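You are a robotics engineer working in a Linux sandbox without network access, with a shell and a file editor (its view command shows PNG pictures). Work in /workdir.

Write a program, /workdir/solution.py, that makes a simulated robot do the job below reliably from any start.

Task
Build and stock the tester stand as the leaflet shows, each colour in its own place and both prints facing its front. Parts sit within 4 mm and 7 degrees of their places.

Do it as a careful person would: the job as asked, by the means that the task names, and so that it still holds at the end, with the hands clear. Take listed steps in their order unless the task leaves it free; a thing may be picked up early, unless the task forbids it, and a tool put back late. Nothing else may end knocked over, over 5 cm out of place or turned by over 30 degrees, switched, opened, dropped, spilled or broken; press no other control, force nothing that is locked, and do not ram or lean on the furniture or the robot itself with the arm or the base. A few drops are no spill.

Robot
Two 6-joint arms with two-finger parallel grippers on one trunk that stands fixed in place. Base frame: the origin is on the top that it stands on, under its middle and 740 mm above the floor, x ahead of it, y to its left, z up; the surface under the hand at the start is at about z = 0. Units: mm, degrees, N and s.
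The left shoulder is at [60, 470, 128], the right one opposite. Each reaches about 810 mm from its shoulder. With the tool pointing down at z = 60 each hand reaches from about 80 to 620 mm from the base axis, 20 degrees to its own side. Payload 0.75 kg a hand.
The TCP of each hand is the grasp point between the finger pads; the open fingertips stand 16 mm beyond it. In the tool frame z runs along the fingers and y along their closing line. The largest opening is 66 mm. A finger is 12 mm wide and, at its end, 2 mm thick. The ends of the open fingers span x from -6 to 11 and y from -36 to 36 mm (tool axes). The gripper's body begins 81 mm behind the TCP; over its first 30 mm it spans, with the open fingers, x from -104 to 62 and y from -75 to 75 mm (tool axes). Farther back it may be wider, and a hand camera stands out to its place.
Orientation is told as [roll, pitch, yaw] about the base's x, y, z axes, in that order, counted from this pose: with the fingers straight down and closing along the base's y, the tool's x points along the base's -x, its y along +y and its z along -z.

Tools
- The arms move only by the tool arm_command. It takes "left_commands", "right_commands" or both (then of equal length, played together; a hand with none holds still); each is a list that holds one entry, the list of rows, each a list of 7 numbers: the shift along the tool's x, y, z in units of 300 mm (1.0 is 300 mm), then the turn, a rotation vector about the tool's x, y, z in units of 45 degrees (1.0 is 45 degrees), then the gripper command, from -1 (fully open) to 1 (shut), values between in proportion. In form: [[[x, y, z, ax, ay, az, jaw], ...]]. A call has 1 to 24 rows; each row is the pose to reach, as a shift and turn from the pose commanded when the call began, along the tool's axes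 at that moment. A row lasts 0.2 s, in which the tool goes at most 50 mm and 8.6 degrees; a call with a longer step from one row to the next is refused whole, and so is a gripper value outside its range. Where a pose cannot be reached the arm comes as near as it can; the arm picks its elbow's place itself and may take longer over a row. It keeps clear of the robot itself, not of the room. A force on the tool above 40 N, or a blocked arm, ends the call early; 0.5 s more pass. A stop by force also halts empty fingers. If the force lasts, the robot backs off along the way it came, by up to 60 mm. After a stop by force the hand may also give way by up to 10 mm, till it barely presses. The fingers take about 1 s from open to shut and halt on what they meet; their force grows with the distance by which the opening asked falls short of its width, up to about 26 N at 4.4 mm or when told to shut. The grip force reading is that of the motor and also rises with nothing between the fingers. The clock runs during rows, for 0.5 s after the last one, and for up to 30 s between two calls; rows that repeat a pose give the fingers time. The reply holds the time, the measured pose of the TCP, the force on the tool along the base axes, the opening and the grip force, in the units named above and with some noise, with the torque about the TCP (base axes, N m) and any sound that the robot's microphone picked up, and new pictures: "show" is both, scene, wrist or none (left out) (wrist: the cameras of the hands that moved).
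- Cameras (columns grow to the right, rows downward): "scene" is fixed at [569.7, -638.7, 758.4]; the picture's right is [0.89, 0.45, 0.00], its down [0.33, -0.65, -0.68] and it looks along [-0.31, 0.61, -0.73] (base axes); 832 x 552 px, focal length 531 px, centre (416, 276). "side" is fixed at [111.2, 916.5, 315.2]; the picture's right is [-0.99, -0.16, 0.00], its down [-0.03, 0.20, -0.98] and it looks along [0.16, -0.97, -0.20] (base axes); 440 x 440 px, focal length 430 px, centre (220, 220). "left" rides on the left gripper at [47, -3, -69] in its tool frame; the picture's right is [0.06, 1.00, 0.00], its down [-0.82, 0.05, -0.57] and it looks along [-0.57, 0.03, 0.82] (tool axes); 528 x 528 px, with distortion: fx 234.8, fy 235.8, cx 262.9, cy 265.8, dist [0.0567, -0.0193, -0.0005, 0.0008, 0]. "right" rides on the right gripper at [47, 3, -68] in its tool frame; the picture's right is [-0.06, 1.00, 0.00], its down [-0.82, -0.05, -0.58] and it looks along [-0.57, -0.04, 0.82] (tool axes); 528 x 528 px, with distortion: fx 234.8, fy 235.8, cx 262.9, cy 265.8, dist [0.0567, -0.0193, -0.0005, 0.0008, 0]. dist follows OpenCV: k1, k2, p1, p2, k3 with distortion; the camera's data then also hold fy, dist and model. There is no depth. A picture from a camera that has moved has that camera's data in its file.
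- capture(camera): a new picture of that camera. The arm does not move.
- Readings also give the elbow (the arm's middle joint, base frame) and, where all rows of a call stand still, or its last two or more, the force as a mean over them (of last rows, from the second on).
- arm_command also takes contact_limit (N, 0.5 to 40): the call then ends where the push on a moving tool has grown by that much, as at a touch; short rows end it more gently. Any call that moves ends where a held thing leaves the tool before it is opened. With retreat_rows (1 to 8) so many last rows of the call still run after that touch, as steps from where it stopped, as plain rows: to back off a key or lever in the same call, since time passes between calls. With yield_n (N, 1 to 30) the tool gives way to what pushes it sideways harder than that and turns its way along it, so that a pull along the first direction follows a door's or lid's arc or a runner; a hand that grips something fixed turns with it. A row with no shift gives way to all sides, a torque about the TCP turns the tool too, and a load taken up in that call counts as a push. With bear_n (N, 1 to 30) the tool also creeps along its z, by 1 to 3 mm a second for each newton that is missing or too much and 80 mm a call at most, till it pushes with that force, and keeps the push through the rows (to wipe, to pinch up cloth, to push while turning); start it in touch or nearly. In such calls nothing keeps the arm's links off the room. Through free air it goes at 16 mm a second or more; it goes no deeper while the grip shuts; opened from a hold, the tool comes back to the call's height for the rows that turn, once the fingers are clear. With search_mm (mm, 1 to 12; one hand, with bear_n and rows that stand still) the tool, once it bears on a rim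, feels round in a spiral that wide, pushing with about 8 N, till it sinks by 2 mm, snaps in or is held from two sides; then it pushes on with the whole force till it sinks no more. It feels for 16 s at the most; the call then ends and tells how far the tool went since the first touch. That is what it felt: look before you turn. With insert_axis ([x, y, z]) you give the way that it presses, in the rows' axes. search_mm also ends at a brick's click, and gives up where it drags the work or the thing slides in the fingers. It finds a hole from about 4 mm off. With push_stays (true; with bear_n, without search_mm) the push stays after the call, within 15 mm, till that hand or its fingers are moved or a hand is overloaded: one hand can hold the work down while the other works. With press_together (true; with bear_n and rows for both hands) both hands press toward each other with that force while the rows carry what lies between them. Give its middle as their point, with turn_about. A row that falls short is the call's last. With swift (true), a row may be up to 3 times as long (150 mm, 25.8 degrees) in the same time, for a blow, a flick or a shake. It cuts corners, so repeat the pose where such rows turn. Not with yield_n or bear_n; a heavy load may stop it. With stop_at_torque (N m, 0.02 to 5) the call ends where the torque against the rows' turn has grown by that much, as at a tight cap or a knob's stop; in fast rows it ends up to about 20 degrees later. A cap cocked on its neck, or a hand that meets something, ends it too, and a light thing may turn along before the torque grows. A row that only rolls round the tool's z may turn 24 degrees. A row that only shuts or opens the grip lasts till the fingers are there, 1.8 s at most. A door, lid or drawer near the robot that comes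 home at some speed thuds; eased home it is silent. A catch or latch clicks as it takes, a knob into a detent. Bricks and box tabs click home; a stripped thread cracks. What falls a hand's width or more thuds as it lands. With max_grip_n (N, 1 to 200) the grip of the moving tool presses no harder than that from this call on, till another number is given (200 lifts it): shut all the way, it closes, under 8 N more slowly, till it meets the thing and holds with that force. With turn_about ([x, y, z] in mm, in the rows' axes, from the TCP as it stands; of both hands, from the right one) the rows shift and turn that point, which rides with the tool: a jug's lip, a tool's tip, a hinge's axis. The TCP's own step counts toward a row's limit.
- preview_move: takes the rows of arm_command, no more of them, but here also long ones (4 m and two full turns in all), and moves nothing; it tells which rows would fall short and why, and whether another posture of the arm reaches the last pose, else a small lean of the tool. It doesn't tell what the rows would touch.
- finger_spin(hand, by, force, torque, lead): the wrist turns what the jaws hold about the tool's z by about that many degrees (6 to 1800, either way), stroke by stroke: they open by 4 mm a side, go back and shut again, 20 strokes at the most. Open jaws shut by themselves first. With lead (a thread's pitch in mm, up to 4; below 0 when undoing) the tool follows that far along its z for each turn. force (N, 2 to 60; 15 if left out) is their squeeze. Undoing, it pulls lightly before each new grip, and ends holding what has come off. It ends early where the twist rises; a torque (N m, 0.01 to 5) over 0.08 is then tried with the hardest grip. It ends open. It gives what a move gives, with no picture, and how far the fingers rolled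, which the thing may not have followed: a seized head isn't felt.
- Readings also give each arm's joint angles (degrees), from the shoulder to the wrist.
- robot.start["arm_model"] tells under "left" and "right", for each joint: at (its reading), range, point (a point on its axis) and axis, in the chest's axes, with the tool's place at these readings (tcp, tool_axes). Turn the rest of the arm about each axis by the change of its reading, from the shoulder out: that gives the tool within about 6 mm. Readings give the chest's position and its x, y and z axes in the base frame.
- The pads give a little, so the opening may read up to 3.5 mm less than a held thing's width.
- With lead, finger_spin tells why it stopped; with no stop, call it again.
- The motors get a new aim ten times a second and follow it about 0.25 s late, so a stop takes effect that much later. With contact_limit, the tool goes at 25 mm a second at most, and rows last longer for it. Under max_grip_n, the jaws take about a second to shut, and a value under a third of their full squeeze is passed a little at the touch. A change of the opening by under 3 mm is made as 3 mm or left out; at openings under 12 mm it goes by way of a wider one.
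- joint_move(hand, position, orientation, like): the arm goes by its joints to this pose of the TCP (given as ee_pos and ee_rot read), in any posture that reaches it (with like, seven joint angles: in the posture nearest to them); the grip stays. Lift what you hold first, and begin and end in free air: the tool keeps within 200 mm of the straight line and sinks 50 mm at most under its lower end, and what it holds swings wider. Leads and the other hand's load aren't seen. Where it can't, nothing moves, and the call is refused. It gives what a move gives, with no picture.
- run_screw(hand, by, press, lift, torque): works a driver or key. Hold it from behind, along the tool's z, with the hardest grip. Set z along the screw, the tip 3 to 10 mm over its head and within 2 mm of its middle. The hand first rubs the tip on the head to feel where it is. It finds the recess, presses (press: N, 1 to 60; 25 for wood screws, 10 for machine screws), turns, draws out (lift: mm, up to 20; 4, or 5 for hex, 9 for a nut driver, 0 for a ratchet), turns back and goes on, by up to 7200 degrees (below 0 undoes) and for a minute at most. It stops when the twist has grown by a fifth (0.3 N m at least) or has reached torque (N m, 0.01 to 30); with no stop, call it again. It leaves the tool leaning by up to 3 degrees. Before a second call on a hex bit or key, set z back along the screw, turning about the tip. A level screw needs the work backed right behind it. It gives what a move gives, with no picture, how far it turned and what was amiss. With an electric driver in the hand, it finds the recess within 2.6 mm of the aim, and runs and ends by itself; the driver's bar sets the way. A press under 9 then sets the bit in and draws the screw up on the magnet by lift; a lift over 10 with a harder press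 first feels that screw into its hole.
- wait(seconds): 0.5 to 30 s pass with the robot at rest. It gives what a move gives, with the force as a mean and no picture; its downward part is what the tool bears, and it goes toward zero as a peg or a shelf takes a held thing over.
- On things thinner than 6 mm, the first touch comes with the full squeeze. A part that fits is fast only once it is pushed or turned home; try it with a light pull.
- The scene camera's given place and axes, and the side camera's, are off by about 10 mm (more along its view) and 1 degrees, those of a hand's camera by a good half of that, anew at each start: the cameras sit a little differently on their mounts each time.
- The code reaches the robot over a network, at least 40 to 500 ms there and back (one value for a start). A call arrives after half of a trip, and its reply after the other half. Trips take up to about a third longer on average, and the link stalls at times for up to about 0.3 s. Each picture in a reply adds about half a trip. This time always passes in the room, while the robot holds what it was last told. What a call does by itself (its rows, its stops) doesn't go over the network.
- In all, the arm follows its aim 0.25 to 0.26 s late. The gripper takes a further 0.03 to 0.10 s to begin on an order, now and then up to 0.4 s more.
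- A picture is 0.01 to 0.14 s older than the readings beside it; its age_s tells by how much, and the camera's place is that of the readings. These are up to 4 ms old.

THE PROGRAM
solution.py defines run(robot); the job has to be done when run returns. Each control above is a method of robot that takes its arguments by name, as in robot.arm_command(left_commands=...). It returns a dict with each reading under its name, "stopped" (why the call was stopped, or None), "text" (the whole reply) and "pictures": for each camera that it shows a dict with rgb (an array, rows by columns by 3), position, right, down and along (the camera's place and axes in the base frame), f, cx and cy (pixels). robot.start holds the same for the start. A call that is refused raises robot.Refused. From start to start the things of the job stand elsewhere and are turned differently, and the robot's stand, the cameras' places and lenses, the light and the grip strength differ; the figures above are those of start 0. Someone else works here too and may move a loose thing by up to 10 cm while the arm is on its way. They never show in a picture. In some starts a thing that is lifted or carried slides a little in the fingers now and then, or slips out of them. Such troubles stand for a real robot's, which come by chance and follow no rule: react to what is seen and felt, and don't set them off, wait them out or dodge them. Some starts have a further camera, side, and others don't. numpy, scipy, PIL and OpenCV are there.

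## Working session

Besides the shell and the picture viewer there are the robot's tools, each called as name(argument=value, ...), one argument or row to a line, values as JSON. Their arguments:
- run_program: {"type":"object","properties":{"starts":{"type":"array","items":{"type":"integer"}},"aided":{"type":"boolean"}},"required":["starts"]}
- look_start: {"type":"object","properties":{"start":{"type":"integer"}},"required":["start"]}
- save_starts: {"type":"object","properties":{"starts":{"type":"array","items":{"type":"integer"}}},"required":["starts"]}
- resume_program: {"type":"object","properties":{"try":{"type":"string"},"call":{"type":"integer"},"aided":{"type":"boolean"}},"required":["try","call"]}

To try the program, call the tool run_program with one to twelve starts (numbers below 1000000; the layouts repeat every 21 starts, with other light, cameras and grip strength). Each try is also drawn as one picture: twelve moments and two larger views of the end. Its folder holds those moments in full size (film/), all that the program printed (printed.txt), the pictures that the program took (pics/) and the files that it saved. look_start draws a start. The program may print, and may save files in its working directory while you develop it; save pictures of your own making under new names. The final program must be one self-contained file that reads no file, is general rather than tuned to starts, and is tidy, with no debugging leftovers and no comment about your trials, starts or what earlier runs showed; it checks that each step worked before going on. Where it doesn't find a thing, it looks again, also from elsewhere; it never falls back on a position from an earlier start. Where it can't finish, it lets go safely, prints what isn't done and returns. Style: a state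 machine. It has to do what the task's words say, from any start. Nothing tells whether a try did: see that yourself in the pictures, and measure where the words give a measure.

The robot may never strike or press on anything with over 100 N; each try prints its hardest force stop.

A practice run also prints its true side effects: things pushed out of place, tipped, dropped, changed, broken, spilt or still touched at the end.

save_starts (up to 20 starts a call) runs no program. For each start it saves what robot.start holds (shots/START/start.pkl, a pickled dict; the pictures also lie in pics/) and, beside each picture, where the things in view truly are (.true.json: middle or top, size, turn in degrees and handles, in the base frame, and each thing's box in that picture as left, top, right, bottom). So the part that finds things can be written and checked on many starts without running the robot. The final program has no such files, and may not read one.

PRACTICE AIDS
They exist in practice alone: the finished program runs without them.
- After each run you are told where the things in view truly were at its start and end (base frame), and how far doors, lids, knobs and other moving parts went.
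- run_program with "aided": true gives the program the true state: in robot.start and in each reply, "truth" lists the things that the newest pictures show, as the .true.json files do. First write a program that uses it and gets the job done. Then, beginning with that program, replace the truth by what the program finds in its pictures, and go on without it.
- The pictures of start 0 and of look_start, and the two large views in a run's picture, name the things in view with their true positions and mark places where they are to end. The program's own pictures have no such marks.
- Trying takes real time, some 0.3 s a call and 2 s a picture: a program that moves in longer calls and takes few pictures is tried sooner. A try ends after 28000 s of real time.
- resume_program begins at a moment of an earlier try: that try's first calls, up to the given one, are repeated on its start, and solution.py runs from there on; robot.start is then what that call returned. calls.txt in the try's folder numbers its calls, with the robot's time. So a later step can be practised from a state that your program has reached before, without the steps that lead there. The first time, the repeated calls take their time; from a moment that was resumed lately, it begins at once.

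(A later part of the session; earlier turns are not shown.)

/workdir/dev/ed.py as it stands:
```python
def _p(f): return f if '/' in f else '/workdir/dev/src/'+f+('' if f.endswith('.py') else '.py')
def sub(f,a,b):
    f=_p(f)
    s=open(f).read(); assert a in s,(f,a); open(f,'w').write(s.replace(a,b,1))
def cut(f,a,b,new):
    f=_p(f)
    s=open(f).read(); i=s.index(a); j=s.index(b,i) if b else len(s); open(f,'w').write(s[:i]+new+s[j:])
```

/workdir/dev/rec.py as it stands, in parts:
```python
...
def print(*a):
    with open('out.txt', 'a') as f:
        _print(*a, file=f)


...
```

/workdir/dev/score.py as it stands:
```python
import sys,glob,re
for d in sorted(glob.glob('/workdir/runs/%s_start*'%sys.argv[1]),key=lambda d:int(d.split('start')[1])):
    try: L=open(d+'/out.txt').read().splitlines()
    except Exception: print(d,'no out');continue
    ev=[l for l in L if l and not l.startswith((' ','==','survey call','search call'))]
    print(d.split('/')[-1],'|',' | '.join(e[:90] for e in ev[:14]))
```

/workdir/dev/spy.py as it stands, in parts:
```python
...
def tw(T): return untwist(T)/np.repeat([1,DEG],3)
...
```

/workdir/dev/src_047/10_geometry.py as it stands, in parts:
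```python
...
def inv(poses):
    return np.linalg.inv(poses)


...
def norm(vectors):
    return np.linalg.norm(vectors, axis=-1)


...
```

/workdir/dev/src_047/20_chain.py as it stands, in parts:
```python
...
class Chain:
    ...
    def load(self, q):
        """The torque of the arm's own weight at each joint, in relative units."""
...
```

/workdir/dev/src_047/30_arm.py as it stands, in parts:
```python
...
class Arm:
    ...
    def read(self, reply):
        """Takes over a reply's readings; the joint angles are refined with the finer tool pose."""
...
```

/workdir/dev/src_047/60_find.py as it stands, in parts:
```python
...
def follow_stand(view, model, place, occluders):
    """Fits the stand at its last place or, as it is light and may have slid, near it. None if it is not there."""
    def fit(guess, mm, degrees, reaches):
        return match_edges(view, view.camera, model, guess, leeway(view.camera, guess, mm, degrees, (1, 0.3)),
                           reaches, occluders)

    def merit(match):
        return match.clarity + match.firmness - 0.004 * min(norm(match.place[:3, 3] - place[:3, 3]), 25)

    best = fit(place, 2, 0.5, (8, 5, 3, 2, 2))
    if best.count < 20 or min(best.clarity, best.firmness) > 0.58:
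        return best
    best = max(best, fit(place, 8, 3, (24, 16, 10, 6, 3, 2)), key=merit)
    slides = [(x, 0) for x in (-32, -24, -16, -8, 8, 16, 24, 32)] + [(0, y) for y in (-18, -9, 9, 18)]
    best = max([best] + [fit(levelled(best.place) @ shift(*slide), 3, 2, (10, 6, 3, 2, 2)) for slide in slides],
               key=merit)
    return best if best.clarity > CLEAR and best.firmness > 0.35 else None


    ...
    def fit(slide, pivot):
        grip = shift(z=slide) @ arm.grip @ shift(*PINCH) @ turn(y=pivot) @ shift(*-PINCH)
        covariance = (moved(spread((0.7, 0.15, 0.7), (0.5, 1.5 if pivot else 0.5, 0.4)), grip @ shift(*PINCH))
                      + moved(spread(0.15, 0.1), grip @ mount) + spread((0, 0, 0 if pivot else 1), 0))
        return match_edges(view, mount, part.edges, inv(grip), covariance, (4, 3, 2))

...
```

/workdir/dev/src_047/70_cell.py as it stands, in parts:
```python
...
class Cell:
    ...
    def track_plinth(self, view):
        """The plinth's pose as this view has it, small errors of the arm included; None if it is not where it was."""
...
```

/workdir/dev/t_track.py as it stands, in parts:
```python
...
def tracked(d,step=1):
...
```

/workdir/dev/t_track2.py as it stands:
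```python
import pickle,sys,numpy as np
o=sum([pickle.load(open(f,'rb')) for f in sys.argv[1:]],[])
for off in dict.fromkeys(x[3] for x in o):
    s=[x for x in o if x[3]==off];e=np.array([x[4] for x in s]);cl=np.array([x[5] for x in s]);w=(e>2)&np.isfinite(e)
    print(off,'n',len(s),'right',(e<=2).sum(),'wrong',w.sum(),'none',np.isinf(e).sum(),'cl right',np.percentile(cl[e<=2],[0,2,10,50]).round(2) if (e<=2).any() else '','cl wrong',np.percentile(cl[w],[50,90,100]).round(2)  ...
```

run_program(
  starts=[208,209,210,211,212,213,214,215,216,217,218,219],
)

```text
start 208: the program ran to its end; ended at 1212 s after 480 calls; force stops 0; side effects: none; picture: runs/047_start208/film.png
truly, at the start (base frame, mm): tester plinth middle [258.0, 54.0, 11.0], turned 93.0 degrees; side panel middle [216.0, 340.0, 38.0], turned -90.0 degrees; side panel middle [216.0, 260.0, 38.0], turned -90.0 degrees; header card middle [381.0, 300.0, 72.0], turned -90.0 degrees; front strip middle [306.0, 300.0, 22.0], turned -90.0 degrees; lipstick deck middle [409.0, -214.0, 17.0], turned -78.0 degrees; beige lipstick middle [324.0, -120.0, 37.0], turned 147.0 degrees; pink lipstick middle [410.0, 71.0, 37.0], turned -100.0 degrees; orange lipstick middle [116.0, 43.0, 37.0], turned -13.0 degrees; red lipstick middle [437.0, 11.0, 37.0], turned 56.0 degrees; purple lipstick middle [378.0, -31.0, 37.0], turned -38.0 degrees; brown lipstick middle [306.0, -261.0, 37.0], turned -13.0 degrees; green balm pot middle [117.0, -23.0, 14.0], turned -159.0 degrees; yellow balm pot middle [105.0, -308.0, 14.0], turned 45.0 degrees; blue balm pot middle [257.0, -345.0, 14.0], turned -134.0 degrees; wooden rest middle [409.0, -214.0, 7.0], turned -78.0 degrees
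truly, at the end (base frame, mm): tester plinth middle [258.0, 54.0, 11.0], turned 93.0 degrees; side panel middle [245.0, -51.0, 40.0], turned -87.0 degrees; side panel middle [235.0, 157.0, 40.0], turned -87.0 degrees; header card middle [194.0, 51.0, 74.0], turned 93.0 degrees; front strip middle [326.0, 57.0, 30.0], turned 93.0 degrees; lipstick deck middle [241.0, 54.0, 65.0], turned -87.0 degrees; beige lipstick middle [245.0, -23.0, 54.0], turned -177.0 degrees; pink lipstick middle [243.0, 7.0, 54.0], turned -177.0 degrees; orange lipstick middle [241.0, 39.0, 54.0], turned -87.0 degrees; red lipstick middle [239.0, 69.0, 54.0], turned 3.0 degrees; purple lipstick middle [238.0, 100.0, 54.0], turned -87.0 degrees; brown lipstick middle [237.0, 131.0, 54.0], turned -87.0 degrees; green balm pot middle [300.0, -11.0, 30.0], turned -111.0 degrees; yellow balm pot middle [296.0, 56.0, 30.0], turned -53.0 degrees; blue balm pot middle [292.0, 125.0, 30.0], turned 139.0 degrees; round overcap middle [262.0, 581.0, 15.0], turned -90.0 degrees
calls 481 pictures 126 cpu 233 t 1211.8

start 209: the program ran to its end; ended at 1262 s after 557 calls; force stops 0; side effects: none; picture: runs/047_start209/film.png
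truly, at the start (base frame, mm): tester plinth middle [363.0, 11.0, 11.0], turned -86.0 degrees; side panel middle [216.0, 290.0, 38.0], turned -90.0 degrees; side panel middle [216.0, 210.0, 38.0], turned -90.0 degrees; header card middle [381.0, 250.0, 72.0], turned -90.0 degrees; front strip middle [306.0, 250.0, 22.0], turned -90.0 degrees; lipstick deck middle [401.0, -245.0, 17.0], turned -90.0 degrees; beige lipstick middle [286.0, -282.0, 37.0], turned 87.0 degrees; pink lipstick middle [202.0, -17.0, 37.0], turned 46.0 degrees; orange lipstick middle [250.0, 22.0, 37.0], turned 37.0 degrees; red lipstick middle [7.0, -235.0, 37.0], turned 173.0 degrees; purple lipstick middle [240.0, -127.0, 37.0], turned -3.0 degrees; brown lipstick middle [193.0, -303.0, 37.0], turned 50.0 degrees; green balm pot middle [232.0, -379.0, 14.0], turned -53.0 degrees; yellow balm pot middle [195.0, -180.0, 14.0], turned 108.0 degrees; blue balm pot middle [326.0, -360.0, 14.0], turned 153.0 degrees; wooden rest middle [401.0, -245.0, 7.0], turned -90.0 degrees
truly, at the end (base frame, mm): tester plinth middle [364.0, 12.0, 11.0], turned -86.0 degrees; side panel middle [375.0, 117.0, 40.0], turned 94.0 degrees; side panel middle [389.0, -91.0, 40.0], turned 94.0 degrees; header card middle [428.0, 15.0, 74.0], turned -86.0 degrees; front strip middle [296.0, 6.0, 30.0], turned -86.0 degrees; lipstick deck middle [383.0, 13.0, 65.0], turned 94.0 degrees; beige lipstick middle [377.0, 91.0, 54.0], turned 4.0 degrees; pink lipstick middle [379.0, 59.0, 54.0], turned 94.0 degrees; orange lipstick middle [382.0, 28.0, 54.0], turned -86.0 degrees; red lipstick middle [384.0, -2.0, 54.0], turned -176.0 degrees; purple lipstick middle [386.0, -33.0, 54.0], turned 94.0 degrees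; brown lipstick middle [387.0, -64.0, 54.0], turned 4.0 degrees; green balm pot middle [321.0, 77.0, 30.0], turned 176.0 degrees; yellow balm pot middle [326.0, 9.0, 30.0], turned 83.0 degrees; blue balm pot middle [331.0, -59.0, 30.0], turned -143.0 degrees; wooden rest middle [401.0, -245.0, 7.0], turned -90.0 degrees
calls 558 pictures 138 cpu 188 t 1261.9

start 210: the program ran to its end; ended at 1383 s after 565 calls; force stops 0; side effects: none; picture: runs/047_start210/film.png
truly, at the start (base frame, mm): tester plinth middle [319.0, 80.0, 11.0], turned 166.0 degrees; side panel middle [266.0, 340.0, 38.0], turned -90.0 degrees; side panel middle [266.0, 260.0, 38.0], turned -90.0 degrees; header card middle [431.0, 300.0, 72.0], turned -90.0 degrees; front strip middle [356.0, 300.0, 22.0], turned -90.0 degrees; lipstick deck middle [430.0, -257.0, 17.0], turned -105.0 degrees; beige lipstick middle [410.0, -76.0, 37.0], turned 106.0 degrees; pink lipstick middle [154.0, -94.0, 37.0], turned -122.0 degrees; orange lipstick middle [129.0, -136.0, 37.0], turned -53.0 degrees; red lipstick middle [88.0, -274.0, 37.0], turned -135.0 degrees; purple lipstick middle [69.0, -180.0, 37.0], turned -110.0 degrees; brown lipstick middle [221.0, -180.0, 37.0], turned 126.0 degrees; green balm pot middle [584.0, -211.0, 14.0], turned -85.0 degrees; yellow balm pot middle [258.0, -325.0, 14.0], turned 178.0 degrees; blue balm pot middle [314.0, -121.0, 14.0], turned -85.0 degrees; wooden rest middle [430.0, -257.0, 7.0], turned -105.0 degrees
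truly, at the end (base frame, mm): tester plinth middle [321.0, 81.0, 11.0], turned 167.0 degrees; side panel middle [215.0, 86.0, 40.0], turned -13.0 degrees; side panel middle [418.0, 40.0, 40.0], turned 167.0 degrees; header card middle [307.0, 16.0, 74.0], turned 167.0 degrees; front strip middle [336.0, 146.0, 30.0], turned 167.0 degrees; lipstick deck middle [317.0, 63.0, 65.0], turned -13.0 degrees; beige lipstick middle [393.0, 46.0, 54.0], turned 77.0 degrees; pink lipstick middle [363.0, 52.0, 54.0], turned 167.0 degrees; orange lipstick middle [332.0, 59.0, 54.0], turned -103.0 degrees; red lipstick middle [302.0, 66.0, 54.0], turned -13.0 degrees; purple lipstick middle [272.0, 73.0, 54.0], turned 165.0 degrees; brown lipstick middle [242.0, 80.0, 54.0], turned 168.0 degrees; green balm pot middle [396.0, 102.0, 30.0], turned -62.0 degrees; yellow balm pot middle [330.0, 117.0, 30.0], turned 89.0 degrees; blue balm pot middle [263.0, 132.0, 30.0], turned -96.0 degrees; round overcap middle [256.0, 577.0, 15.0], turned -90.0 degrees
calls 566 pictures 135 cpu 339 t 1382.5

start 211: the program ran to its end; ended at 1146 s after 476 calls; force stops 0; side effects: none; picture: runs/047_start211/film.png
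truly, at the start (base frame, mm): tester plinth middle [275.0, 40.0, 11.0], turned -13.0 degrees; side panel middle [166.0, 340.0, 38.0], turned -90.0 degrees; side panel middle [166.0, 260.0, 38.0], turned -90.0 degrees; header card middle [331.0, 300.0, 72.0], turned -90.0 degrees; front strip middle [256.0, 300.0, 22.0], turned -90.0 degrees; lipstick deck middle [361.0, -197.0, 17.0], turned -89.0 degrees; beige lipstick middle [188.0, -279.0, 37.0], turned 98.0 degrees; pink lipstick middle [278.0, -224.0, 37.0], turned -51.0 degrees; orange lipstick middle [227.0, -307.0, 37.0], turned 58.0 degrees; red lipstick middle [103.0, 58.0, 37.0], turned 70.0 degrees; purple lipstick middle [71.0, -131.0, 37.0], turned -102.0 degrees; brown lipstick middle [162.0, -88.0, 37.0], turned 88.0 degrees; green balm pot middle [454.0, -348.0, 14.0], turned 123.0 degrees; yellow balm pot middle [141.0, -186.0, 14.0], turned -1.0 degrees; blue balm pot middle [309.0, -386.0, 14.0], turned -37.0 degrees; wooden rest middle [361.0, -197.0, 7.0], turned -89.0 degrees
truly, at the end (base frame, mm): tester plinth middle [275.0, 39.0, 11.0], turned -13.0 degrees; side panel middle [380.0, 34.0, 40.0], turned -13.0 degrees; side panel middle [178.0, 80.0, 40.0], turned 167.0 degrees; header card middle [290.0, 102.0, 74.0], turned -13.0 degrees; front strip middle [260.0, -27.0, 30.0], turned -13.0 degrees; lipstick deck middle [280.0, 57.0, 65.0], turned -13.0 degrees; beige lipstick middle [204.0, 74.0, 54.0], turned -103.0 degrees; pink lipstick middle [235.0, 67.0, 54.0], turned -13.0 degrees; orange lipstick middle [265.0, 60.0, 54.0], turned -103.0 degrees; red lipstick middle [294.0, 54.0, 54.0], turned 167.0 degrees; purple lipstick middle [325.0, 47.0, 54.0], turned 77.0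 degrees; brown lipstick middle [355.0, 38.0, 54.0], turned 167.0 degrees; green balm pot middle [200.0, 19.0, 30.0], turned -175.0 degrees; yellow balm pot middle [267.0, 3.0, 30.0], turned 1.0 degrees; blue balm pot middle [333.0, -13.0, 30.0], turned 13.0 degrees; round overcap middle [268.0, 582.0, 15.0], turned -90.0 degrees
calls 477 pictures 127 cpu 188 t 1145.7

start 212: the program ran to its end; ended at 1043 s after 455 calls; force stops 0; side effects: none; picture: runs/047_start212/film.png
truly, at the start (base frame, mm): tester plinth middle [329.0, 58.0, 11.0], turned -94.0 degrees; side panel middle [266.0, 340.0, 38.0], turned -90.0 degrees; side panel middle [266.0, 260.0, 38.0], turned -90.0 degrees; header card middle [431.0, 300.0, 72.0], turned -90.0 degrees; front strip middle [356.0, 300.0, 22.0], turned -90.0 degrees; lipstick deck middle [438.0, -210.0, 17.0], turned -91.0 degrees; beige lipstick middle [442.0, 26.0, 37.0], turned -160.0 degrees; pink lipstick middle [143.0, 142.0, 37.0], turned 25.0 degrees; orange lipstick middle [215.0, 165.0, 37.0], turned 22.0 degrees; red lipstick middle [477.0, 148.0, 37.0], turned 103.0 degrees; purple lipstick middle [286.0, -135.0, 37.0], turned 88.0 degrees; brown lipstick middle [159.0, 40.0, 37.0], turned -118.0 degrees; green balm pot middle [304.0, -327.0, 14.0], turned -167.0 degrees; yellow balm pot middle [515.0, -366.0, 14.0], turned 15.0 degrees; blue balm pot middle [292.0, -396.0, 14.0], turned -65.0 degrees; wooden rest middle [438.0, -210.0, 7.0], turned -91.0 degrees
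truly, at the end (base frame, mm): tester plinth middle [329.0, 56.0, 11.0], turned -94.0 degrees; side panel middle [355.0, 159.0, 40.0], turned -94.0 degrees; side panel middle [340.0, -49.0, 40.0], turned 86.0 degrees; header card middle [393.0, 51.0, 74.0], turned -94.0 degrees; front strip middle [261.0, 61.0, 30.0], turned -94.0 degrees; lipstick deck middle [348.0, 55.0, 65.0], turned -94.0 degrees; beige lipstick middle [353.0, 132.0, 54.0], turned -4.0 degrees; pink lipstick middle [351.0, 102.0, 54.0], turned -94.0 degrees; orange lipstick middle [349.0, 70.0, 54.0], turned 86.0 degrees; red lipstick middle [346.0, 39.0, 54.0], turned 86.0 degrees; purple lipstick middle [345.0, 10.0, 54.0], turned 86.0 degrees; brown lipstick middle [343.0, -21.0, 54.0], turned -4.0 degrees; green balm pot middle [297.0, 127.0, 30.0], turned 69.0 degrees; yellow balm pot middle [292.0, 59.0, 30.0], turned -4.0 degrees; blue balm pot middle [286.0, -9.0, 30.0], turned -24.0 degrees; round overcap middle [256.0, 577.0, 15.0], turned -90.0 degrees
calls 456 pictures 122 cpu 167 t 1043.4

start 213: the program ran to its end; ended at 1121 s after 486 calls; force stops 0; side effects: none; picture: runs/047_start213/film.png
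truly, at the start (base frame, mm): tester plinth middle [360.0, -1.0, 11.0], turned -19.0 degrees; side panel middle [266.0, 290.0, 38.0], turned -90.0 degrees; side panel middle [266.0, 210.0, 38.0], turned -90.0 degrees; header card middle [431.0, 250.0, 72.0], turned -90.0 degrees; front strip middle [356.0, 250.0, 22.0], turned -90.0 degrees; lipstick deck middle [454.0, -267.0, 17.0], turned -85.0 degrees; beige lipstick middle [345.0, -189.0, 37.0], turned -158.0 degrees; pink lipstick middle [298.0, -274.0, 37.0], turned -11.0 degrees; orange lipstick middle [238.0, -468.0, 37.0], turned -129.0 degrees; red lipstick middle [174.0, 37.0, 37.0], turned -169.0 degrees; purple lipstick middle [294.0, -156.0, 37.0], turned 98.0 degrees; brown lipstick middle [119.0, -155.0, 37.0], turned -173.0 degrees; green balm pot middle [550.0, -425.0, 14.0], turned -110.0 degrees; yellow balm pot middle [288.0, -220.0, 14.0], turned 116.0 degrees; blue balm pot middle [241.0, -317.0, 14.0], turned -65.0 degrees; wooden rest middle [454.0, -267.0, 7.0], turned -85.0 degrees
truly, at the end (base frame, mm): tester plinth middle [364.0, -2.0, 11.0], turned -20.0 degrees; side panel middle [272.0, 51.0, 40.0], turned -21.0 degrees; side panel middle [467.0, -21.0, 40.0], turned -20.0 degrees; header card middle [386.0, 58.0, 74.0], turned -20.0 degrees; front strip middle [340.0, -66.0, 30.0], turned -20.0 degrees; lipstick deck middle [370.0, 15.0, 65.0], turned -21.0 degrees; beige lipstick middle [298.0, 43.0, 54.0], turned -111.0 degrees; pink lipstick middle [327.0, 32.0, 54.0], turned 159.0 degrees; orange lipstick middle [356.0, 21.0, 54.0], turned -21.0 degrees; red lipstick middle [385.0, 10.0, 54.0], turned -111.0 degrees; purple lipstick middle [414.0, -2.0, 54.0], turned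 160.0 degrees; brown lipstick middle [443.0, -12.0, 54.0], turned -110.0 degrees; green balm pot middle [287.0, -13.0, 30.0], turned -55.0 degrees; yellow balm pot middle [351.0, -36.0, 30.0], turned 140.0 degrees; blue balm pot middle [415.0, -60.0, 30.0], turned 50.0 degrees; round overcap middle [256.0, 527.0, 15.0], turned -90.0 degrees
calls 487 pictures 122 cpu 171 t 1121.0

start 214: the program ran to its end; ended at 1126 s after 454 calls; force stops 0; side effects: none; picture: runs/047_start214/film.png
truly, at the start (base frame, mm): tester plinth middle [161.0, 20.0, 11.0], turned 82.0 degrees; side panel middle [216.0, 340.0, 38.0], turned -90.0 degrees; side panel middle [216.0, 260.0, 38.0], turned -90.0 degrees; header card middle [381.0, 300.0, 72.0], turned -90.0 degrees; front strip middle [306.0, 300.0, 22.0], turned -90.0 degrees; lipstick deck middle [375.0, -210.0, 17.0], turned -88.0 degrees; beige lipstick middle [488.0, -399.0, 37.0], turned 58.0 degrees; pink lipstick middle [160.0, -195.0, 37.0], turned -90.0 degrees; orange lipstick middle [299.0, 32.0, 37.0], turned 29.0 degrees; red lipstick middle [178.0, -241.0, 37.0], turned -101.0 degrees; purple lipstick middle [159.0, -337.0, 37.0], turned 145.0 degrees; brown lipstick middle [300.0, -149.0, 37.0], turned 28.0 degrees; green balm pot middle [58.0, -190.0, 14.0], turned 25.0 degrees; yellow balm pot middle [317.0, -405.0, 14.0], turned -136.0 degrees; blue balm pot middle [280.0, -258.0, 14.0], turned 106.0 degrees; leaflet middle [574.0, 24.0, 133.0], turned -87.0 degrees
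truly, at the end (base frame, mm): tester plinth middle [161.0, 20.0, 11.0], turned 82.0 degrees; side panel middle [157.0, 126.0, 40.0], turned -98.0 degrees; side panel middle [129.0, -81.0, 40.0], turned 82.0 degrees; header card middle [97.0, 28.0, 74.0], turned 82.0 degrees; front strip middle [228.0, 11.0, 30.0], turned 82.0 degrees; lipstick deck middle [143.0, 22.0, 65.0], turned 82.0 degrees; beige lipstick middle [133.0, -55.0, 54.0], turned 172.0 degrees; pink lipstick middle [136.0, -24.0, 54.0], turned -98.0 degrees; orange lipstick middle [141.0, 6.0, 54.0], turned 82.0 degrees; red lipstick middle [145.0, 38.0, 54.0], turned -8.0 degrees; purple lipstick middle [150.0, 69.0, 54.0], turned -98.0 degrees; brown lipstick middle [154.0, 100.0, 54.0], turned 82.0 degrees; green balm pot middle [190.0, -52.0, 30.0], turned -144.0 degrees; yellow balm pot middle [199.0, 16.0, 30.0], turned -71.0 degrees; blue balm pot middle [207.0, 82.0, 30.0], turned 112.0 degrees; round overcap middle [262.0, 581.0, 15.0], turned -90.0 degrees
calls 455 pictures 122 cpu 178 t 1125.5

start 215: the program ran to its end; ended at 1112 s after 468 calls; force stops 0; side effects: none; picture: runs/047_start215/film.png
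truly, at the start (base frame, mm): tester plinth middle [311.0, -60.0, 11.0], turned -90.0 degrees; side panel middle [266.0, 240.0, 38.0], turned -90.0 degrees; side panel middle [266.0, 160.0, 38.0], turned -90.0 degrees; header card middle [431.0, 200.0, 72.0], turned -90.0 degrees; front strip middle [356.0, 200.0, 22.0], turned -90.0 degrees; lipstick deck middle [375.0, -333.0, 17.0], turned -95.0 degrees; beige lipstick middle [214.0, -206.0, 37.0], turned -44.0 degrees; pink lipstick middle [114.0, -195.0, 37.0], turned -171.0 degrees; orange lipstick middle [443.0, -135.0, 37.0], turned 106.0 degrees; red lipstick middle [262.0, -207.0, 37.0], turned -162.0 degrees; purple lipstick middle [430.0, -88.0, 37.0], turned 154.0 degrees; brown lipstick middle [533.0, -419.0, 37.0], turned -178.0 degrees; green balm pot middle [364.0, -527.0, 14.0], turned 20.0 degrees; yellow balm pot middle [214.0, -411.0, 14.0], turned -77.0 degrees; blue balm pot middle [283.0, -280.0, 14.0], turned -173.0 degrees; wooden rest middle [375.0, -333.0, 7.0], turned -95.0 degrees
truly, at the end (base frame, mm): tester plinth middle [310.0, -60.0, 11.0], turned -90.0 degrees; side panel middle [328.0, 44.0, 40.0], turned -90.0 degrees; side panel middle [329.0, -164.0, 40.0], turned 90.0 degrees; header card middle [374.0, -60.0, 74.0], turned -90.0 degrees; front strip middle [242.0, -60.0, 30.0], turned -90.0 degrees; lipstick deck middle [329.0, -59.0, 65.0], turned 90.0 degrees; beige lipstick middle [328.0, 19.0, 54.0], turned 0.0 degrees; pink lipstick middle [328.0, -13.0, 54.0], turned -90.0 degrees; orange lipstick middle [328.0, -43.0, 54.0], turned -180.0 degrees; red lipstick middle [329.0, -74.0, 54.0], turned -90.0 degrees; purple lipstick middle [329.0, -106.0, 54.0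], turned -90.0 degrees; brown lipstick middle [328.0, -137.0, 54.0], turned -180.0 degrees; green balm pot middle [273.0, 9.0, 30.0], turned -56.0 degrees; yellow balm pot middle [273.0, -60.0, 30.0], turned 87.0 degrees; blue balm pot middle [273.0, -128.0, 30.0], turned 37.0 degrees; gold pump middle [265.0, 560.0, 51.0], turned -90.0 degrees
calls 469 pictures 129 cpu 199 t 1112.3

start 216: the program ran to its end; ended at 1156 s after 476 calls; force stops 0; side effects: none; picture: runs/047_start216/film.png
truly, at the start (base frame, mm): tester plinth middle [308.0, -66.0, 11.0], turned -86.0 degrees; side panel middle [266.0, 240.0, 38.0], turned -90.0 degrees; side panel middle [266.0, 160.0, 38.0], turned -90.0 degrees; header card middle [431.0, 200.0, 72.0], turned -90.0 degrees; front strip middle [356.0, 200.0, 22.0], turned -90.0 degrees; lipstick deck middle [450.0, -330.0, 17.0], turned -86.0 degrees; beige lipstick middle [452.0, 7.0, 37.0], turned 70.0 degrees; pink lipstick middle [261.0, -401.0, 37.0], turned -177.0 degrees; orange lipstick middle [201.0, -409.0, 37.0], turned -147.0 degrees; red lipstick middle [373.0, -216.0, 37.0], turned 22.0 degrees; purple lipstick middle [100.0, -216.0, 37.0], turned -4.0 degrees; brown lipstick middle [150.0, -21.0, 37.0], turned 15.0 degrees; green balm pot middle [470.0, -75.0, 14.0], turned 171.0 degrees; yellow balm pot middle [173.0, -181.0, 14.0], turned 28.0 degrees; blue balm pot middle [258.0, -260.0, 14.0], turned 130.0 degrees; wooden rest middle [450.0, -330.0, 7.0], turned -86.0 degrees
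truly, at the end (base frame, mm): tester plinth middle [308.0, -65.0, 11.0], turned -86.0 degrees; side panel middle [320.0, 40.0, 40.0], turned -86.0 degrees; side panel middle [333.0, -168.0, 40.0], turned 94.0 degrees; header card middle [369.0, -61.0, 74.0], turned -86.0 degrees; front strip middle [241.0, -70.0, 30.0], turned -86.0 degrees; lipstick deck middle [327.0, -64.0, 65.0], turned 94.0 degrees; beige lipstick middle [322.0, 14.0, 54.0], turned 94.0 degrees; pink lipstick middle [324.0, -17.0, 54.0], turned 4.0 degrees; orange lipstick middle [326.0, -49.0, 54.0], turned 4.0 degrees; red lipstick middle [328.0, -80.0, 54.0], turned 94.0 degrees; purple lipstick middle [330.0, -110.0, 54.0], turned -86.0 degrees; brown lipstick middle [332.0, -141.0, 54.0], turned 4.0 degrees; green balm pot middle [267.0, 1.0, 30.0], turned 100.0 degrees; yellow balm pot middle [271.0, -67.0, 30.0], turned -59.0 degrees; blue balm pot middle [275.0, -136.0, 30.0], turned 134.0 degrees; gold pump middle [265.0, 560.0, 51.0], turned -90.0 degrees
calls 477 pictures 128 cpu 199 t 1156.2

start 217: the program ran to its end; ended at 1195 s after 447 calls; force stops 0; side effects: none; picture: runs/047_start217/film.png
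truly, at the start (base frame, mm): tester plinth middle [237.0, 27.0, 11.0], turned 119.0 degrees; side panel middle [266.0, 340.0, 38.0], turned -90.0 degrees; side panel middle [266.0, 260.0, 38.0], turned -90.0 degrees; header card middle [431.0, 300.0, 72.0], turned -90.0 degrees; front strip middle [356.0, 300.0, 22.0], turned -90.0 degrees; lipstick deck middle [451.0, -195.0, 17.0], turned -90.0 degrees; beige lipstick middle [317.0, -391.0, 37.0], turned 50.0 degrees; pink lipstick middle [198.0, -280.0, 37.0], turned -10.0 degrees; orange lipstick middle [222.0, -170.0, 37.0], turned 59.0 degrees; red lipstick middle [395.0, -78.0, 37.0], turned 105.0 degrees; purple lipstick middle [194.0, -228.0, 37.0], turned 94.0 degrees; brown lipstick middle [281.0, -282.0, 37.0], turned 97.0 degrees; green balm pot middle [295.0, -225.0, 14.0], turned -38.0 degrees; yellow balm pot middle [109.0, -246.0, 14.0], turned -104.0 degrees; blue balm pot middle [524.0, -304.0, 14.0], turned 12.0 degrees; wooden rest middle [451.0, -195.0, 7.0], turned -90.0 degrees
truly, at the end (base frame, mm): tester plinth middle [237.0, 28.0, 11.0], turned 119.0 degrees; side panel middle [171.0, 110.0, 40.0], turned -61.0 degrees; side panel middle [272.0, -72.0, 40.0], turned -61.0 degrees; header card middle [183.0, -2.0, 74.0], turned 119.0 degrees; front strip middle [296.0, 60.0, 30.0], turned 119.0 degrees; lipstick deck middle [222.0, 19.0, 65.0], turned -61.0 degrees; beige lipstick middle [259.0, -48.0, 54.0], turned 119.0 degrees; pink lipstick middle [244.0, -20.0, 54.0], turned -61.0 degrees; orange lipstick middle [229.0, 7.0, 54.0], turned 29.0 degrees; red lipstick middle [214.0, 34.0, 54.0], turned 29.0 degrees; purple lipstick middle [199.0, 60.0, 54.0], turned 29.0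 degrees; brown lipstick middle [184.0, 87.0, 54.0], turned -151.0 degrees; green balm pot middle [303.0, -13.0, 30.0], turned 21.0 degrees; yellow balm pot middle [270.0, 47.0, 30.0], turned -58.0 degrees; blue balm pot middle [237.0, 105.0, 30.0], turned 41.0 degrees; round overcap middle [256.0, 577.0, 15.0], turned -90.0 degrees
calls 448 pictures 122 cpu 188 t 1194.6

start 218: the program ran to its end; ended at 1167 s after 534 calls; force stops 0; side effects: none; picture: runs/047_start218/film.png
truly, at the start (base frame, mm): tester plinth middle [360.0, -19.0, 11.0], turned -13.0 degrees; side panel middle [266.0, 240.0, 38.0], turned -90.0 degrees; side panel middle [266.0, 160.0, 38.0], turned -90.0 degrees; header card middle [431.0, 200.0, 72.0], turned -90.0 degrees; front strip middle [356.0, 200.0, 22.0], turned -90.0 degrees; lipstick deck middle [451.0, -295.0, 17.0], turned -90.0 degrees; beige lipstick middle [288.0, -309.0, 37.0], turned 93.0 degrees; pink lipstick middle [154.0, -132.0, 37.0], turned 80.0 degrees; orange lipstick middle [533.0, -313.0, 37.0], turned 81.0 degrees; red lipstick middle [141.0, -259.0, 37.0], turned 66.0 degrees; purple lipstick middle [329.0, -379.0, 37.0], turned 140.0 degrees; brown lipstick middle [283.0, -150.0, 37.0], turned 56.0 degrees; green balm pot middle [459.0, -485.0, 14.0], turned -5.0 degrees; yellow balm pot middle [180.0, -360.0, 14.0], turned 3.0 degrees; blue balm pot middle [344.0, -218.0, 14.0], turned 144.0 degrees; wooden rest middle [451.0, -295.0, 7.0], turned -90.0 degrees
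truly, at the end (base frame, mm): tester plinth middle [360.0, -18.0, 11.0], turned -13.0 degrees; side panel middle [263.0, 23.0, 40.0], turned -13.0 degrees; side panel middle [466.0, -24.0, 40.0], turned -13.0 degrees; header card middle [375.0, 42.0, 74.0], turned -13.0 degrees; front strip middle [346.0, -85.0, 30.0], turned -13.0 degrees; lipstick deck middle [365.0, 0.0, 65.0], turned -13.0 degrees; beige lipstick middle [290.0, 17.0, 54.0], turned -13.0 degrees; pink lipstick middle [320.0, 10.0, 54.0], turned 167.0 degrees; orange lipstick middle [350.0, 3.0, 54.0], turned 77.0 degrees; red lipstick middle [380.0, -4.0, 54.0], turned -13.0 degrees; purple lipstick middle [411.0, -10.0, 54.0], turned -13.0 degrees; brown lipstick middle [441.0, -17.0, 54.0], turned 77.0 degrees; green balm pot middle [286.0, -39.0, 30.0], turned 73.0 degrees; yellow balm pot middle [352.0, -55.0, 30.0], turned 66.0 degrees; blue balm pot middle [419.0, -70.0, 30.0], turned 56.0 degrees; gold pump middle [265.0, 560.0, 51.0], turned -90.0 degrees
calls 535 pictures 126 cpu 175 t 1167.0

start 219: the program ran to its end; ended at 1371 s after 524 calls; force stops 0; side effects: none; picture: runs/047_start219/film.png
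truly, at the start (base frame, mm): tester plinth middle [221.0, 67.0, 11.0], turned 16.0 degrees; side panel middle [166.0, 340.0, 38.0], turned -90.0 degrees; side panel middle [166.0, 260.0, 38.0], turned -90.0 degrees; header card middle [331.0, 300.0, 72.0], turned -90.0 degrees; front strip middle [256.0, 300.0, 22.0], turned -90.0 degrees; lipstick deck middle [365.0, -192.0, 17.0], turned -85.0 degrees; beige lipstick middle [205.0, -274.0, 37.0], turned -5.0 degrees; pink lipstick middle [0.0, -270.0, 37.0], turned 155.0 degrees; orange lipstick middle [384.0, -344.0, 37.0], turned -16.0 degrees; red lipstick middle [394.0, 49.0, 37.0], turned -32.0 degrees; purple lipstick middle [263.0, -298.0, 37.0], turned -108.0 degrees; brown lipstick middle [64.0, -101.0, 37.0], turned 166.0 degrees; green balm pot middle [202.0, -412.0, 14.0], turned 109.0 degrees; yellow balm pot middle [132.0, -163.0, 14.0], turned -40.0 degrees; blue balm pot middle [36.0, -196.0, 14.0], turned -80.0 degrees; leaflet middle [527.0, 40.0, 133.0], turned -90.0 degrees
truly, at the end (base frame, mm): tester plinth middle [222.0, 65.0, 11.0], turned 15.0 degrees; side panel middle [318.0, 109.0, 40.0], turned 15.0 degrees; side panel middle [117.0, 55.0, 40.0], turned 15.0 degrees; header card middle [206.0, 125.0, 74.0], turned 15.0 degrees; front strip middle [241.0, -1.0, 30.0], turned 15.0 degrees; lipstick deck middle [218.0, 82.0, 65.0], turned -165.0 degrees; beige lipstick middle [144.0, 63.0, 54.0], turned -165.0 degrees; pink lipstick middle [173.0, 71.0, 54.0], turned 15.0 degrees; orange lipstick middle [203.0, 79.0, 54.0], turned -165.0 degrees; red lipstick middle [234.0, 85.0, 54.0], turned -75.0 degrees; purple lipstick middle [263.0, 95.0, 54.0], turned 106.0 degrees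; brown lipstick middle [293.0, 103.0, 54.0], turned 15.0 degrees; green balm pot middle [167.0, 11.0, 30.0], turned 4.0 degrees; yellow balm pot middle [233.0, 28.0, 30.0], turned 50.0 degrees; blue balm pot middle [298.0, 46.0, 30.0], turned -20.0 degrees; round overcap middle [268.0, 582.0, 15.0], turned -90.0 degrees
calls 525 pictures 123 cpu 193 t 1371.0
```

```bash
cd /workdir && python3 dev/score.py 047 | cut -c1-330; grep -h "^ plinth" runs/047_*/out.txt | sed 's/.*\]//' | sort -n | head -8; grep -c LOST runs/047_*/out.txt | grep -v ":0"
```

```text
047_start208 | The tester stand is built and stocked.
047_start209 | verify: the front strip does not sit right | The tester stand is built and stocked.
047_start210 | approach: the yellow balm pot is not where it was | The tester stand is built and stocked.
047_start211 | approach: the blue balm pot is not where it was | The tester stand is built and stocked.
047_start212 | The tester stand is built and stocked.
047_start213 | The tester stand is built and stocked.
047_start214 | The tester stand is built and stocked.
047_start215 | The tester stand is built and stocked.
047_start216 | The tester stand is built and stocked.
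047_start217 | The tester stand is built and stocked.
047_start218 | insert: the lipstick deck has stopped 12 mm above its seat | insert: the lipstick deck has stopped 13 mm above its seat | The tester stand is built and stocked.
047_start219 | insert: the front strip has not found its slot | The tester stand is built and stocked.
 0.41 0.78 351 
 0.43 0.75 318 
 0.45 0.46 295 
 0.45 0.77 335 
 0.45 0.81 298 
 0.46 0.53 125 
 0.46 0.60 133 
 0.46 0.79 41 
```

```bash
cd /workdir && grep -n "== lipstick deck" -A26 runs/047_start218/out.txt | cut -c1-230; echo; grep -n "== front strip" -A40 runs/047_start209/out.txt | cut -c1-230 | head -34; for d in runs/047_*; do grep -B12 "^ plinth.* 0.4[0-5] 0\.[78]" $d/out.txt | grep "^==\|^ plinth.* 0.4[0-5] " | sed "s/^/${d: -3} /"; done
```

```text
30:== lipstick deck right cost 1.5 tilt 20 [ 0.  0. -5.] seat call 138
31- pre [ 0.42 -0.22  0.28 -0.  ] 0.71 170
32- pre [ 0.01  0.05  0.35 -0.  ] 0.64 161
33- pre [ 0.39 -0.07  0.51  0.01] 0.59 147
34- grasp gap 55.0 [-1.44  1.51 -0.29]
35- hand [-0.71 -0.15  0.53 -0.25 -0.   -0.  ] 0.60 147 gap 55.0
36- plinth [-0.57 -0.08 -0.6  -0.02 -0.01 -0.16] 0.63 0.82 56 
37- hand [-0.38 -0.08  0.55 -0.07  0.03 -0.01] 0.56 147 gap 55.0
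38- plinth [-10.36  -0.63  -0.48   0.38   0.09   0.17] 0.54 0.68 63 
39- hover 12 calls [-0.59 -0.91 17.84 -1.02  0.38 -0.14] mouth [ 0. -0.]
40- sink 12.3(-0.5,-0.3) 12.4(-0.7,-0.5) 12.4(-1.5,-1.1) 12.5(-1.1,-1.2) 12.3(-1.8,-0.4)
41-insert: the lipstick deck has stopped 12 mm above its seat
42- hand [-0.53 -0.02  0.54 -0.21 -0.21 -0.  ] 0.58 147 gap 55.0
43- plinth [-0.63  0.06 -0.61 -0.02  0.06 -0.2 ] 0.58 0.80 54 
44- hand [-0.26 -0.01  0.56  0.   -0.06 -0.02] 0.58 147 gap 55.0
45- plinth [-0.63 11.26 -0.44  0.05  0.02 -0.19] 0.46 0.79 41 
46- hover 7 calls [-0.17 -0.03 17.27 -0.58  0.06  0.11] mouth [ 0. -0.]
47- sink 12.5(-1.3,0.4) 12.3(-2.2,0.0) 12.7(-2.0,-1.1) 12.4(0.1,-1.3) 12.7(-2.6,-0.4)
48-insert: the lipstick deck has stopped 13 mm above its seat
49- hand [-0.16  0.02  0.58 -0.13 -0.33 -0.01] 0.60 147 gap 55.0
50- plinth [-0.52 -0.35 -0.45 -0.06  0.02 -0.16] 0.64 0.82 53 
51- hand [-0.06 -0.    0.6   0.01 -0.12 -0.03] 0.59 147 gap 55.0
52- plinth [-0.27  0.64  1.    0.18  0.1   0.13] 0.64 0.66 65 
53- hover 8 calls [ 0.   -0.67 18.31 -0.85  0.03 -0.06] mouth [0. 0.]
54- sink 10.9(0.2,0.6) 10.7(-2.2,-0.9) 4.0(-0.5,0.6) -0.8(-2.3,0.4) -1.1(-3.4,0.4)
55- plinth [-0.46 -0.48 -0.12 -0.01  0.01 -0.05] 0.81 0.85 141 
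56- seated [ 0.36 -0.04  0.67 -0.33 -0.25  0.13] 0.70 255

186:== front strip left cost 1.4 tilt 0 [-34.   0.  22.] seat call 488
187- pre [ 0.58  1.45 -0.05  0.02] 0.89 54
188- pre [ 0.23 -0.16  0.01 -0.04] 0.89 54
189- pre [-0.08  0.12 -0.15  0.01] 0.86 54
190- grasp gap 3.0 [0.88 0.8  0.07]
191- hand [-0.96  0.11 -5.52 -0.04  0.82  0.09] 0.66 47 gap 3.0
192- plinth [-0.16  0.34  1.04 -0.39 -0.73 -0.18] 0.53 0.63 166 
193- hand [-0.79  0.07 -0.73 -0.01  0.28  0.09] 0.75 46 gap 3.0
194- hover 5 calls [ 1.9   0.61 18.12  0.31 -1.01 -0.09] mouth [4.31 0.  ]
195- sink 8.7(2.3,0.3) 9.0(-3.6,1.1) 7.0(-1.7,2.5) 4.7(0.2,2.1) 3.9(1.5,2.6) 4.1(3.0,2.6) 4.1(3.7,2.8) 4.3(5.4,3.8) 4.3(5.4,4.3)
196- plinth [ 0.38 -0.99  0.59  0.24 -0.01  0.06] 0.63 0.64 262 
197- seated [ 6.39  0.66 12.7  -2.68 -0.52  0.01] 0.43 88
198- plinth [-0.52  0.6  -0.21 -0.26 -0.24 -0.27] 0.52 0.56 275 
199- seated [ 6.86  0.02  4.9  -0.32 -2.7  -0.2 ] 0.36 59
200- plinth [ 0.72 -0.19  1.04 -0.22 -0.32  0.52] 0.45 0.46 295 
201- seated [14.64  0.45  5.38 -2.36 -3.18 -0.19] 0.17 47
202- plinth [-0.17 -0.55  0.89  0.3  -0.2  -0.15] 0.61 0.66 285 
203- seated [ 3.6   1.25 14.13  3.07 -0.07  0.07] 0.75 88
204- plinth [-0.33  0.34  1.18  0.17 -0.27 -0.13] 0.61 0.66 292 
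205- seated [ 4.89  0.67 12.38 -3.43 -0.44  0.02] 0.48 88
206-verify: the front strip does not sit right
207:== front strip left cost 1.4 tilt 0 [-34.   0.  22.] seat call 525
208- pre [-0.76  4.15 -1.56  0.66] 0.65 80
209- pre [-0.55  0.39 -2.44 -0.43] 0.74 54
210- pre [ 0.59 -0.01 -0.28 -0.02] 0.49 54
211- grasp gap 3.0 [-0.09 -0.35 -0.13]
212- hand [-0.17  0.13 -4.2  -0.05  0.05  0.06] 0.60 48 gap 3.0
213- plinth [ 0.16  0.83  1.21 -0.36 -0.75  0.  ] 0.56 0.63 168 
214- hand [-0.14  0.09 -0.32 -0.02 -0.23  0.09] 0.71 47 gap 3.0
215- hover 5 calls [ 2.33  0.75 17.2   0.44 -0.84  0.07] mouth [ 4.31 -0.  ]
216- sink 8.5(2.7,-0.2) 8.0(-0.2,-0.9) 4.3(-0.7,-0.2) -1.0(-0.4,-0.1) -1.5(0.6,0.3)
217- plinth [-0.03 -0.68  0.59  0.24  0.01 -0.04] 0.59 0.62 261 
218- seated [ 0.22  0.41 -0.44 -0.07 -0.    0.03] 0.75 62
219- plinth [ 0.26  0.07  0.38  0.03 -0.14 -0.02] 0.63 0.64 304 
214 == orange lipstick left cost 0.2 tilt 0 [ 0.  0. 59.] seat call 203
214  plinth [-0.47 -0.31  0.17  0.3  -0.23 -0.06] 0.41 0.78 351 
214 == red lipstick right cost 0.3 tilt 0 [ 0.  0. 59.] seat call 237
214  plinth [ 1.43 -0.56  0.49  0.8  -0.48  0.12] 0.45 0.77 335 
214  plinth [-0.8  -0.21  0.26  0.71 -0.16 -0.11] 0.43 0.75 318 
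218 == orange lipstick right cost 1.4 tilt 10 [ 0.  0. 59.] seat call 264
218  plinth [ 0.91 -0.12 -0.01 -0.68 -0.05  0.  ] 0.45 0.81 298 
```

```bash
cd /workdir && python3 - <<'E'
exec(open('dev/ed.py').read())
sub('60_find','''        return match.clarity + match.firmness - 0.004 * min(norm(match.place[:3, 3] - place[:3, 3]), 25)

    best = fit(place, 2, 0.5, (8, 5, 3, 2, 2))
    if best.count < 20 or min(best.clarity, best.firmness) > 0.58:
        return best
    best = max(best, fit(place, 8, 3, (24, 16, 10, 6, 3, 2)), key=merit)
''','''        """A fit elsewhere has to be plainly better, the more so the fewer edges are in view."""
        doubt = (0.1 + 12 / max(match.count, 1)) * min(norm(match.place[:3, 3] - unmoved.place[:3, 3]) / 4, 1)
        return match.clarity + match.firmness - doubt

    unmoved = fit(place, 2, 0.5, (8, 5, 3, 2, 2))
    if unmoved.count < 20 or min(unmoved.clarity, unmoved.firmness) > 0.52:
        return unmoved
    best = max(unmoved, fit(place, 8, 3, (24, 16, 10, 6, 3, 2)), key=merit)
''')
sub('60_find','best.firmness > 0.35 else None','best.firmness > 0.3 else None')
E
cat > dev/t_track3.py <<'E'
exec(open('/workdir/dev/t_track.py').read().split("if __name__")[0])
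_me=match_edges;M=[]
def match_edges(*a,**k): m=_me(*a,**k);M.append(m);return m
N=S=0
for d in sys.argv[1:]:
    for c,v,n,tag in tracked(d):
        M.clear();res=c.track_plinth(v);N+=1;S+=len(M)>1;u=M[0]
        if len(M)>1:
            far=[m for m in M if norm(m.place[:3,3]-u.place[:3,3])>4];b=max(far,key=lambda m:m.clarity+m.firmness-12/max(m.count,1))
            gain=b.clarity+b.firmness-u.clarity-u.firmness-0.1-12/max(b.count,1)
            if res is None or norm(res[:3,3]-u.place[:3,3])>2 or gain>-0.12 or u.firmness<0.42:
                print(d[5:],n['view'],tag,'NONE' if res is None else tw(inv(u.place)@res)[[0,1,5]],'unmoved %.2f %.2f %d'%(u.firmness,u.clarity,u.count),'far %.2f %.2f %d gain %.2f'%(b.firmness,b.clarity,b.count,gain),flush=True)
print(N,S)
E
export OMP_NUM_THREADS=1 OPENBLAS_NUM_THREADS=1; time (python3 dev/t_track3.py runs/047_* runs/039_start16[0-5] > /tmp/w1.txt & python3 dev/t_track3.py runs/040_* runs/039_start16[6-9] runs/039_start17* > /tmp/w2.txt; wait); cat /tmp/w1.txt /tmp/w2.txt
```

```text
047_start217 258 verify red lipstick [-3.75  0.14 -0.02] unmoved 0.27 0.72 187 far 0.19 0.67 170 gain -0.29
039_start160 350 verify brown lipstick [-0.02  1.43 -1.55] unmoved 0.41 0.53 105 far 0.60 0.65 111 gain 0.11
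1072 43
040_start176 470 align front strip [-0.04  0.02  0.04] unmoved 0.41 0.60 161 far 0.13 0.43 159 gain -0.63
040_start177 465 verify blue balm pot [0.08 0.67 0.  ] unmoved 0.41 0.44 354 far 0.23 0.27 365 gain -0.48
039_start168 594 align front strip [ 0.02  0.01 -0.  ] unmoved 0.42 0.59 144 far 0.15 0.50 139 gain -0.53
1060 42
real	3m25.709s
user	6m4.531s
sys	0m34.180s
```

```bash
cd /workdir && sed -i 's/for off in \[.*\]:/for off in [(5,0,0),(9,0,0),(15,0,0),(31,0,0),(0,9,0),(0,18,0),(6,6,3),(60,0,0)]:/' dev/t_track.py; export OMP_NUM_THREADS=1 OPENBLAS_NUM_THREADS=1; time (python3 dev/t_track.py /tmp/k1.pkl runs/045_start204 runs/040_start172  & python3 dev/t_track.py /tmp/k2.pkl runs/042_start194 runs/040_start177 ; wait); python3 dev/t_track2.py /tmp/k1.pkl /tmp/k2.pkl; python3 - <<'E'
import pickle,numpy as np
np.set_printoptions(suppress=True)
o=sum([pickle.load(open(f,'rb')) for f in ('/tmp/k1.pkl','/tmp/k2.pkl')],[])
for x in sorted([x for x in o if 3<x[4]<1e9 and 'align' in x[2]],key=lambda x:-x[5])[:25]: print(x[:4],np.round(x[4:],2))
E
```

```text
(5, 0, 0) n 119 right 119 wrong 0 none 0 cl right [0.47 0.52 0.56 0.68] cl wrong  cpu 0.17
(9, 0, 0) n 119 right 113 wrong 6 none 0 cl right [0.47 0.51 0.56 0.68] cl wrong [0.57 0.64 0.64] cpu 0.46
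(15, 0, 0) n 119 right 118 wrong 1 none 0 cl right [0.47 0.52 0.56 0.68] cl wrong [0.7 0.7 0.7] cpu 1.00
(31, 0, 0) n 119 right 116 wrong 3 none 0 cl right [0.47 0.51 0.56 0.68] cl wrong [0.66 0.7  0.7 ] cpu 1.02
(0, 9, 0) n 119 right 118 wrong 1 none 0 cl right [0.43 0.5  0.56 0.68] cl wrong [0.7 0.7 0.7] cpu 0.83
(0, 18, 0) n 119 right 114 wrong 4 none 1 cl right [0.47 0.51 0.57 0.69] cl wrong [0.47 0.65 0.7 ] cpu 1.00
(6, 6, 3) n 119 right 115 wrong 2 none 2 cl right [0.47 0.51 0.56 0.68] cl wrong [0.59 0.6  0.6 ] cpu 0.50
(60, 0, 0) n 119 right 0 wrong 14 none 105 cl right  cl wrong [0.37 0.43 0.65] cpu 1.04
('045_start204', 162, 'align lipstick deck', (31, 0, 0)) [31.01  0.66 86.    0.82 89.    0.04  1.  ]
('042_start194', 375, 'align green balm pot', (60, 0, 0)) [30.24  0.65 61.    0.66 67.    0.75 14.  ]
('045_start204', 162, 'align lipstick deck', (9, 0, 0)) [11.45  0.63 93.    0.81 89.    0.04  1.  ]
('040_start177', 83, 'align first side panel', (0, 18, 0)) [ 15.25   0.55 130.     0.55 157.     0.04   1.  ]
('040_start172', 227, 'align orange lipstick', (60, 0, 0)) [ 31.07   0.44 294.     0.78 326.     0.78  14.  ]
('040_start172', 137, 'align lipstick deck', (60, 0, 0)) [ 61.95   0.4  143.     0.82 162.     0.54  14.  ]
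('045_start204', 162, 'align lipstick deck', (0, 18, 0)) [19.55  0.38 12.    0.34 89.    0.03  1.  ]
('042_start194', 427, 'align blue balm pot', (9, 0, 0)) [ 12.69   0.38 127.     0.58 107.     1.03  14.  ]
('042_start194', 223, 'align pink lipstick', (60, 0, 0)) [ 30.53   0.38 338.     0.76 391.     0.95  14.  ]
('042_start194', 427, 'align blue balm pot', (60, 0, 0)) [ 61.83   0.37  88.     0.52 107.     1.41  14.  ]
('040_start172', 423, 'align blue balm pot', (60, 0, 0)) [ 60.59   0.37 112.     0.55 149.     1.11  14.  ]
('045_start204', 250, 'align orange lipstick', (60, 0, 0)) [ 30.68   0.36 278.     0.77 309.     1.16  14.  ]
('045_start204', 379, 'align green balm pot', (60, 0, 0)) [ 68.7    0.35 174.     0.5  134.     0.82  14.  ]
('040_start177', 298, 'align purple lipstick', (31, 0, 0)) [ 48.2    0.33 265.     0.62 193.     0.96  14.  ]
('040_start177', 83, 'align first side panel', (60, 0, 0)) [ 81.55   0.32 106.     0.51 157.     0.58  14.  ]
real	6m19.592s
user	12m9.052s
sys	0m3.924s
```

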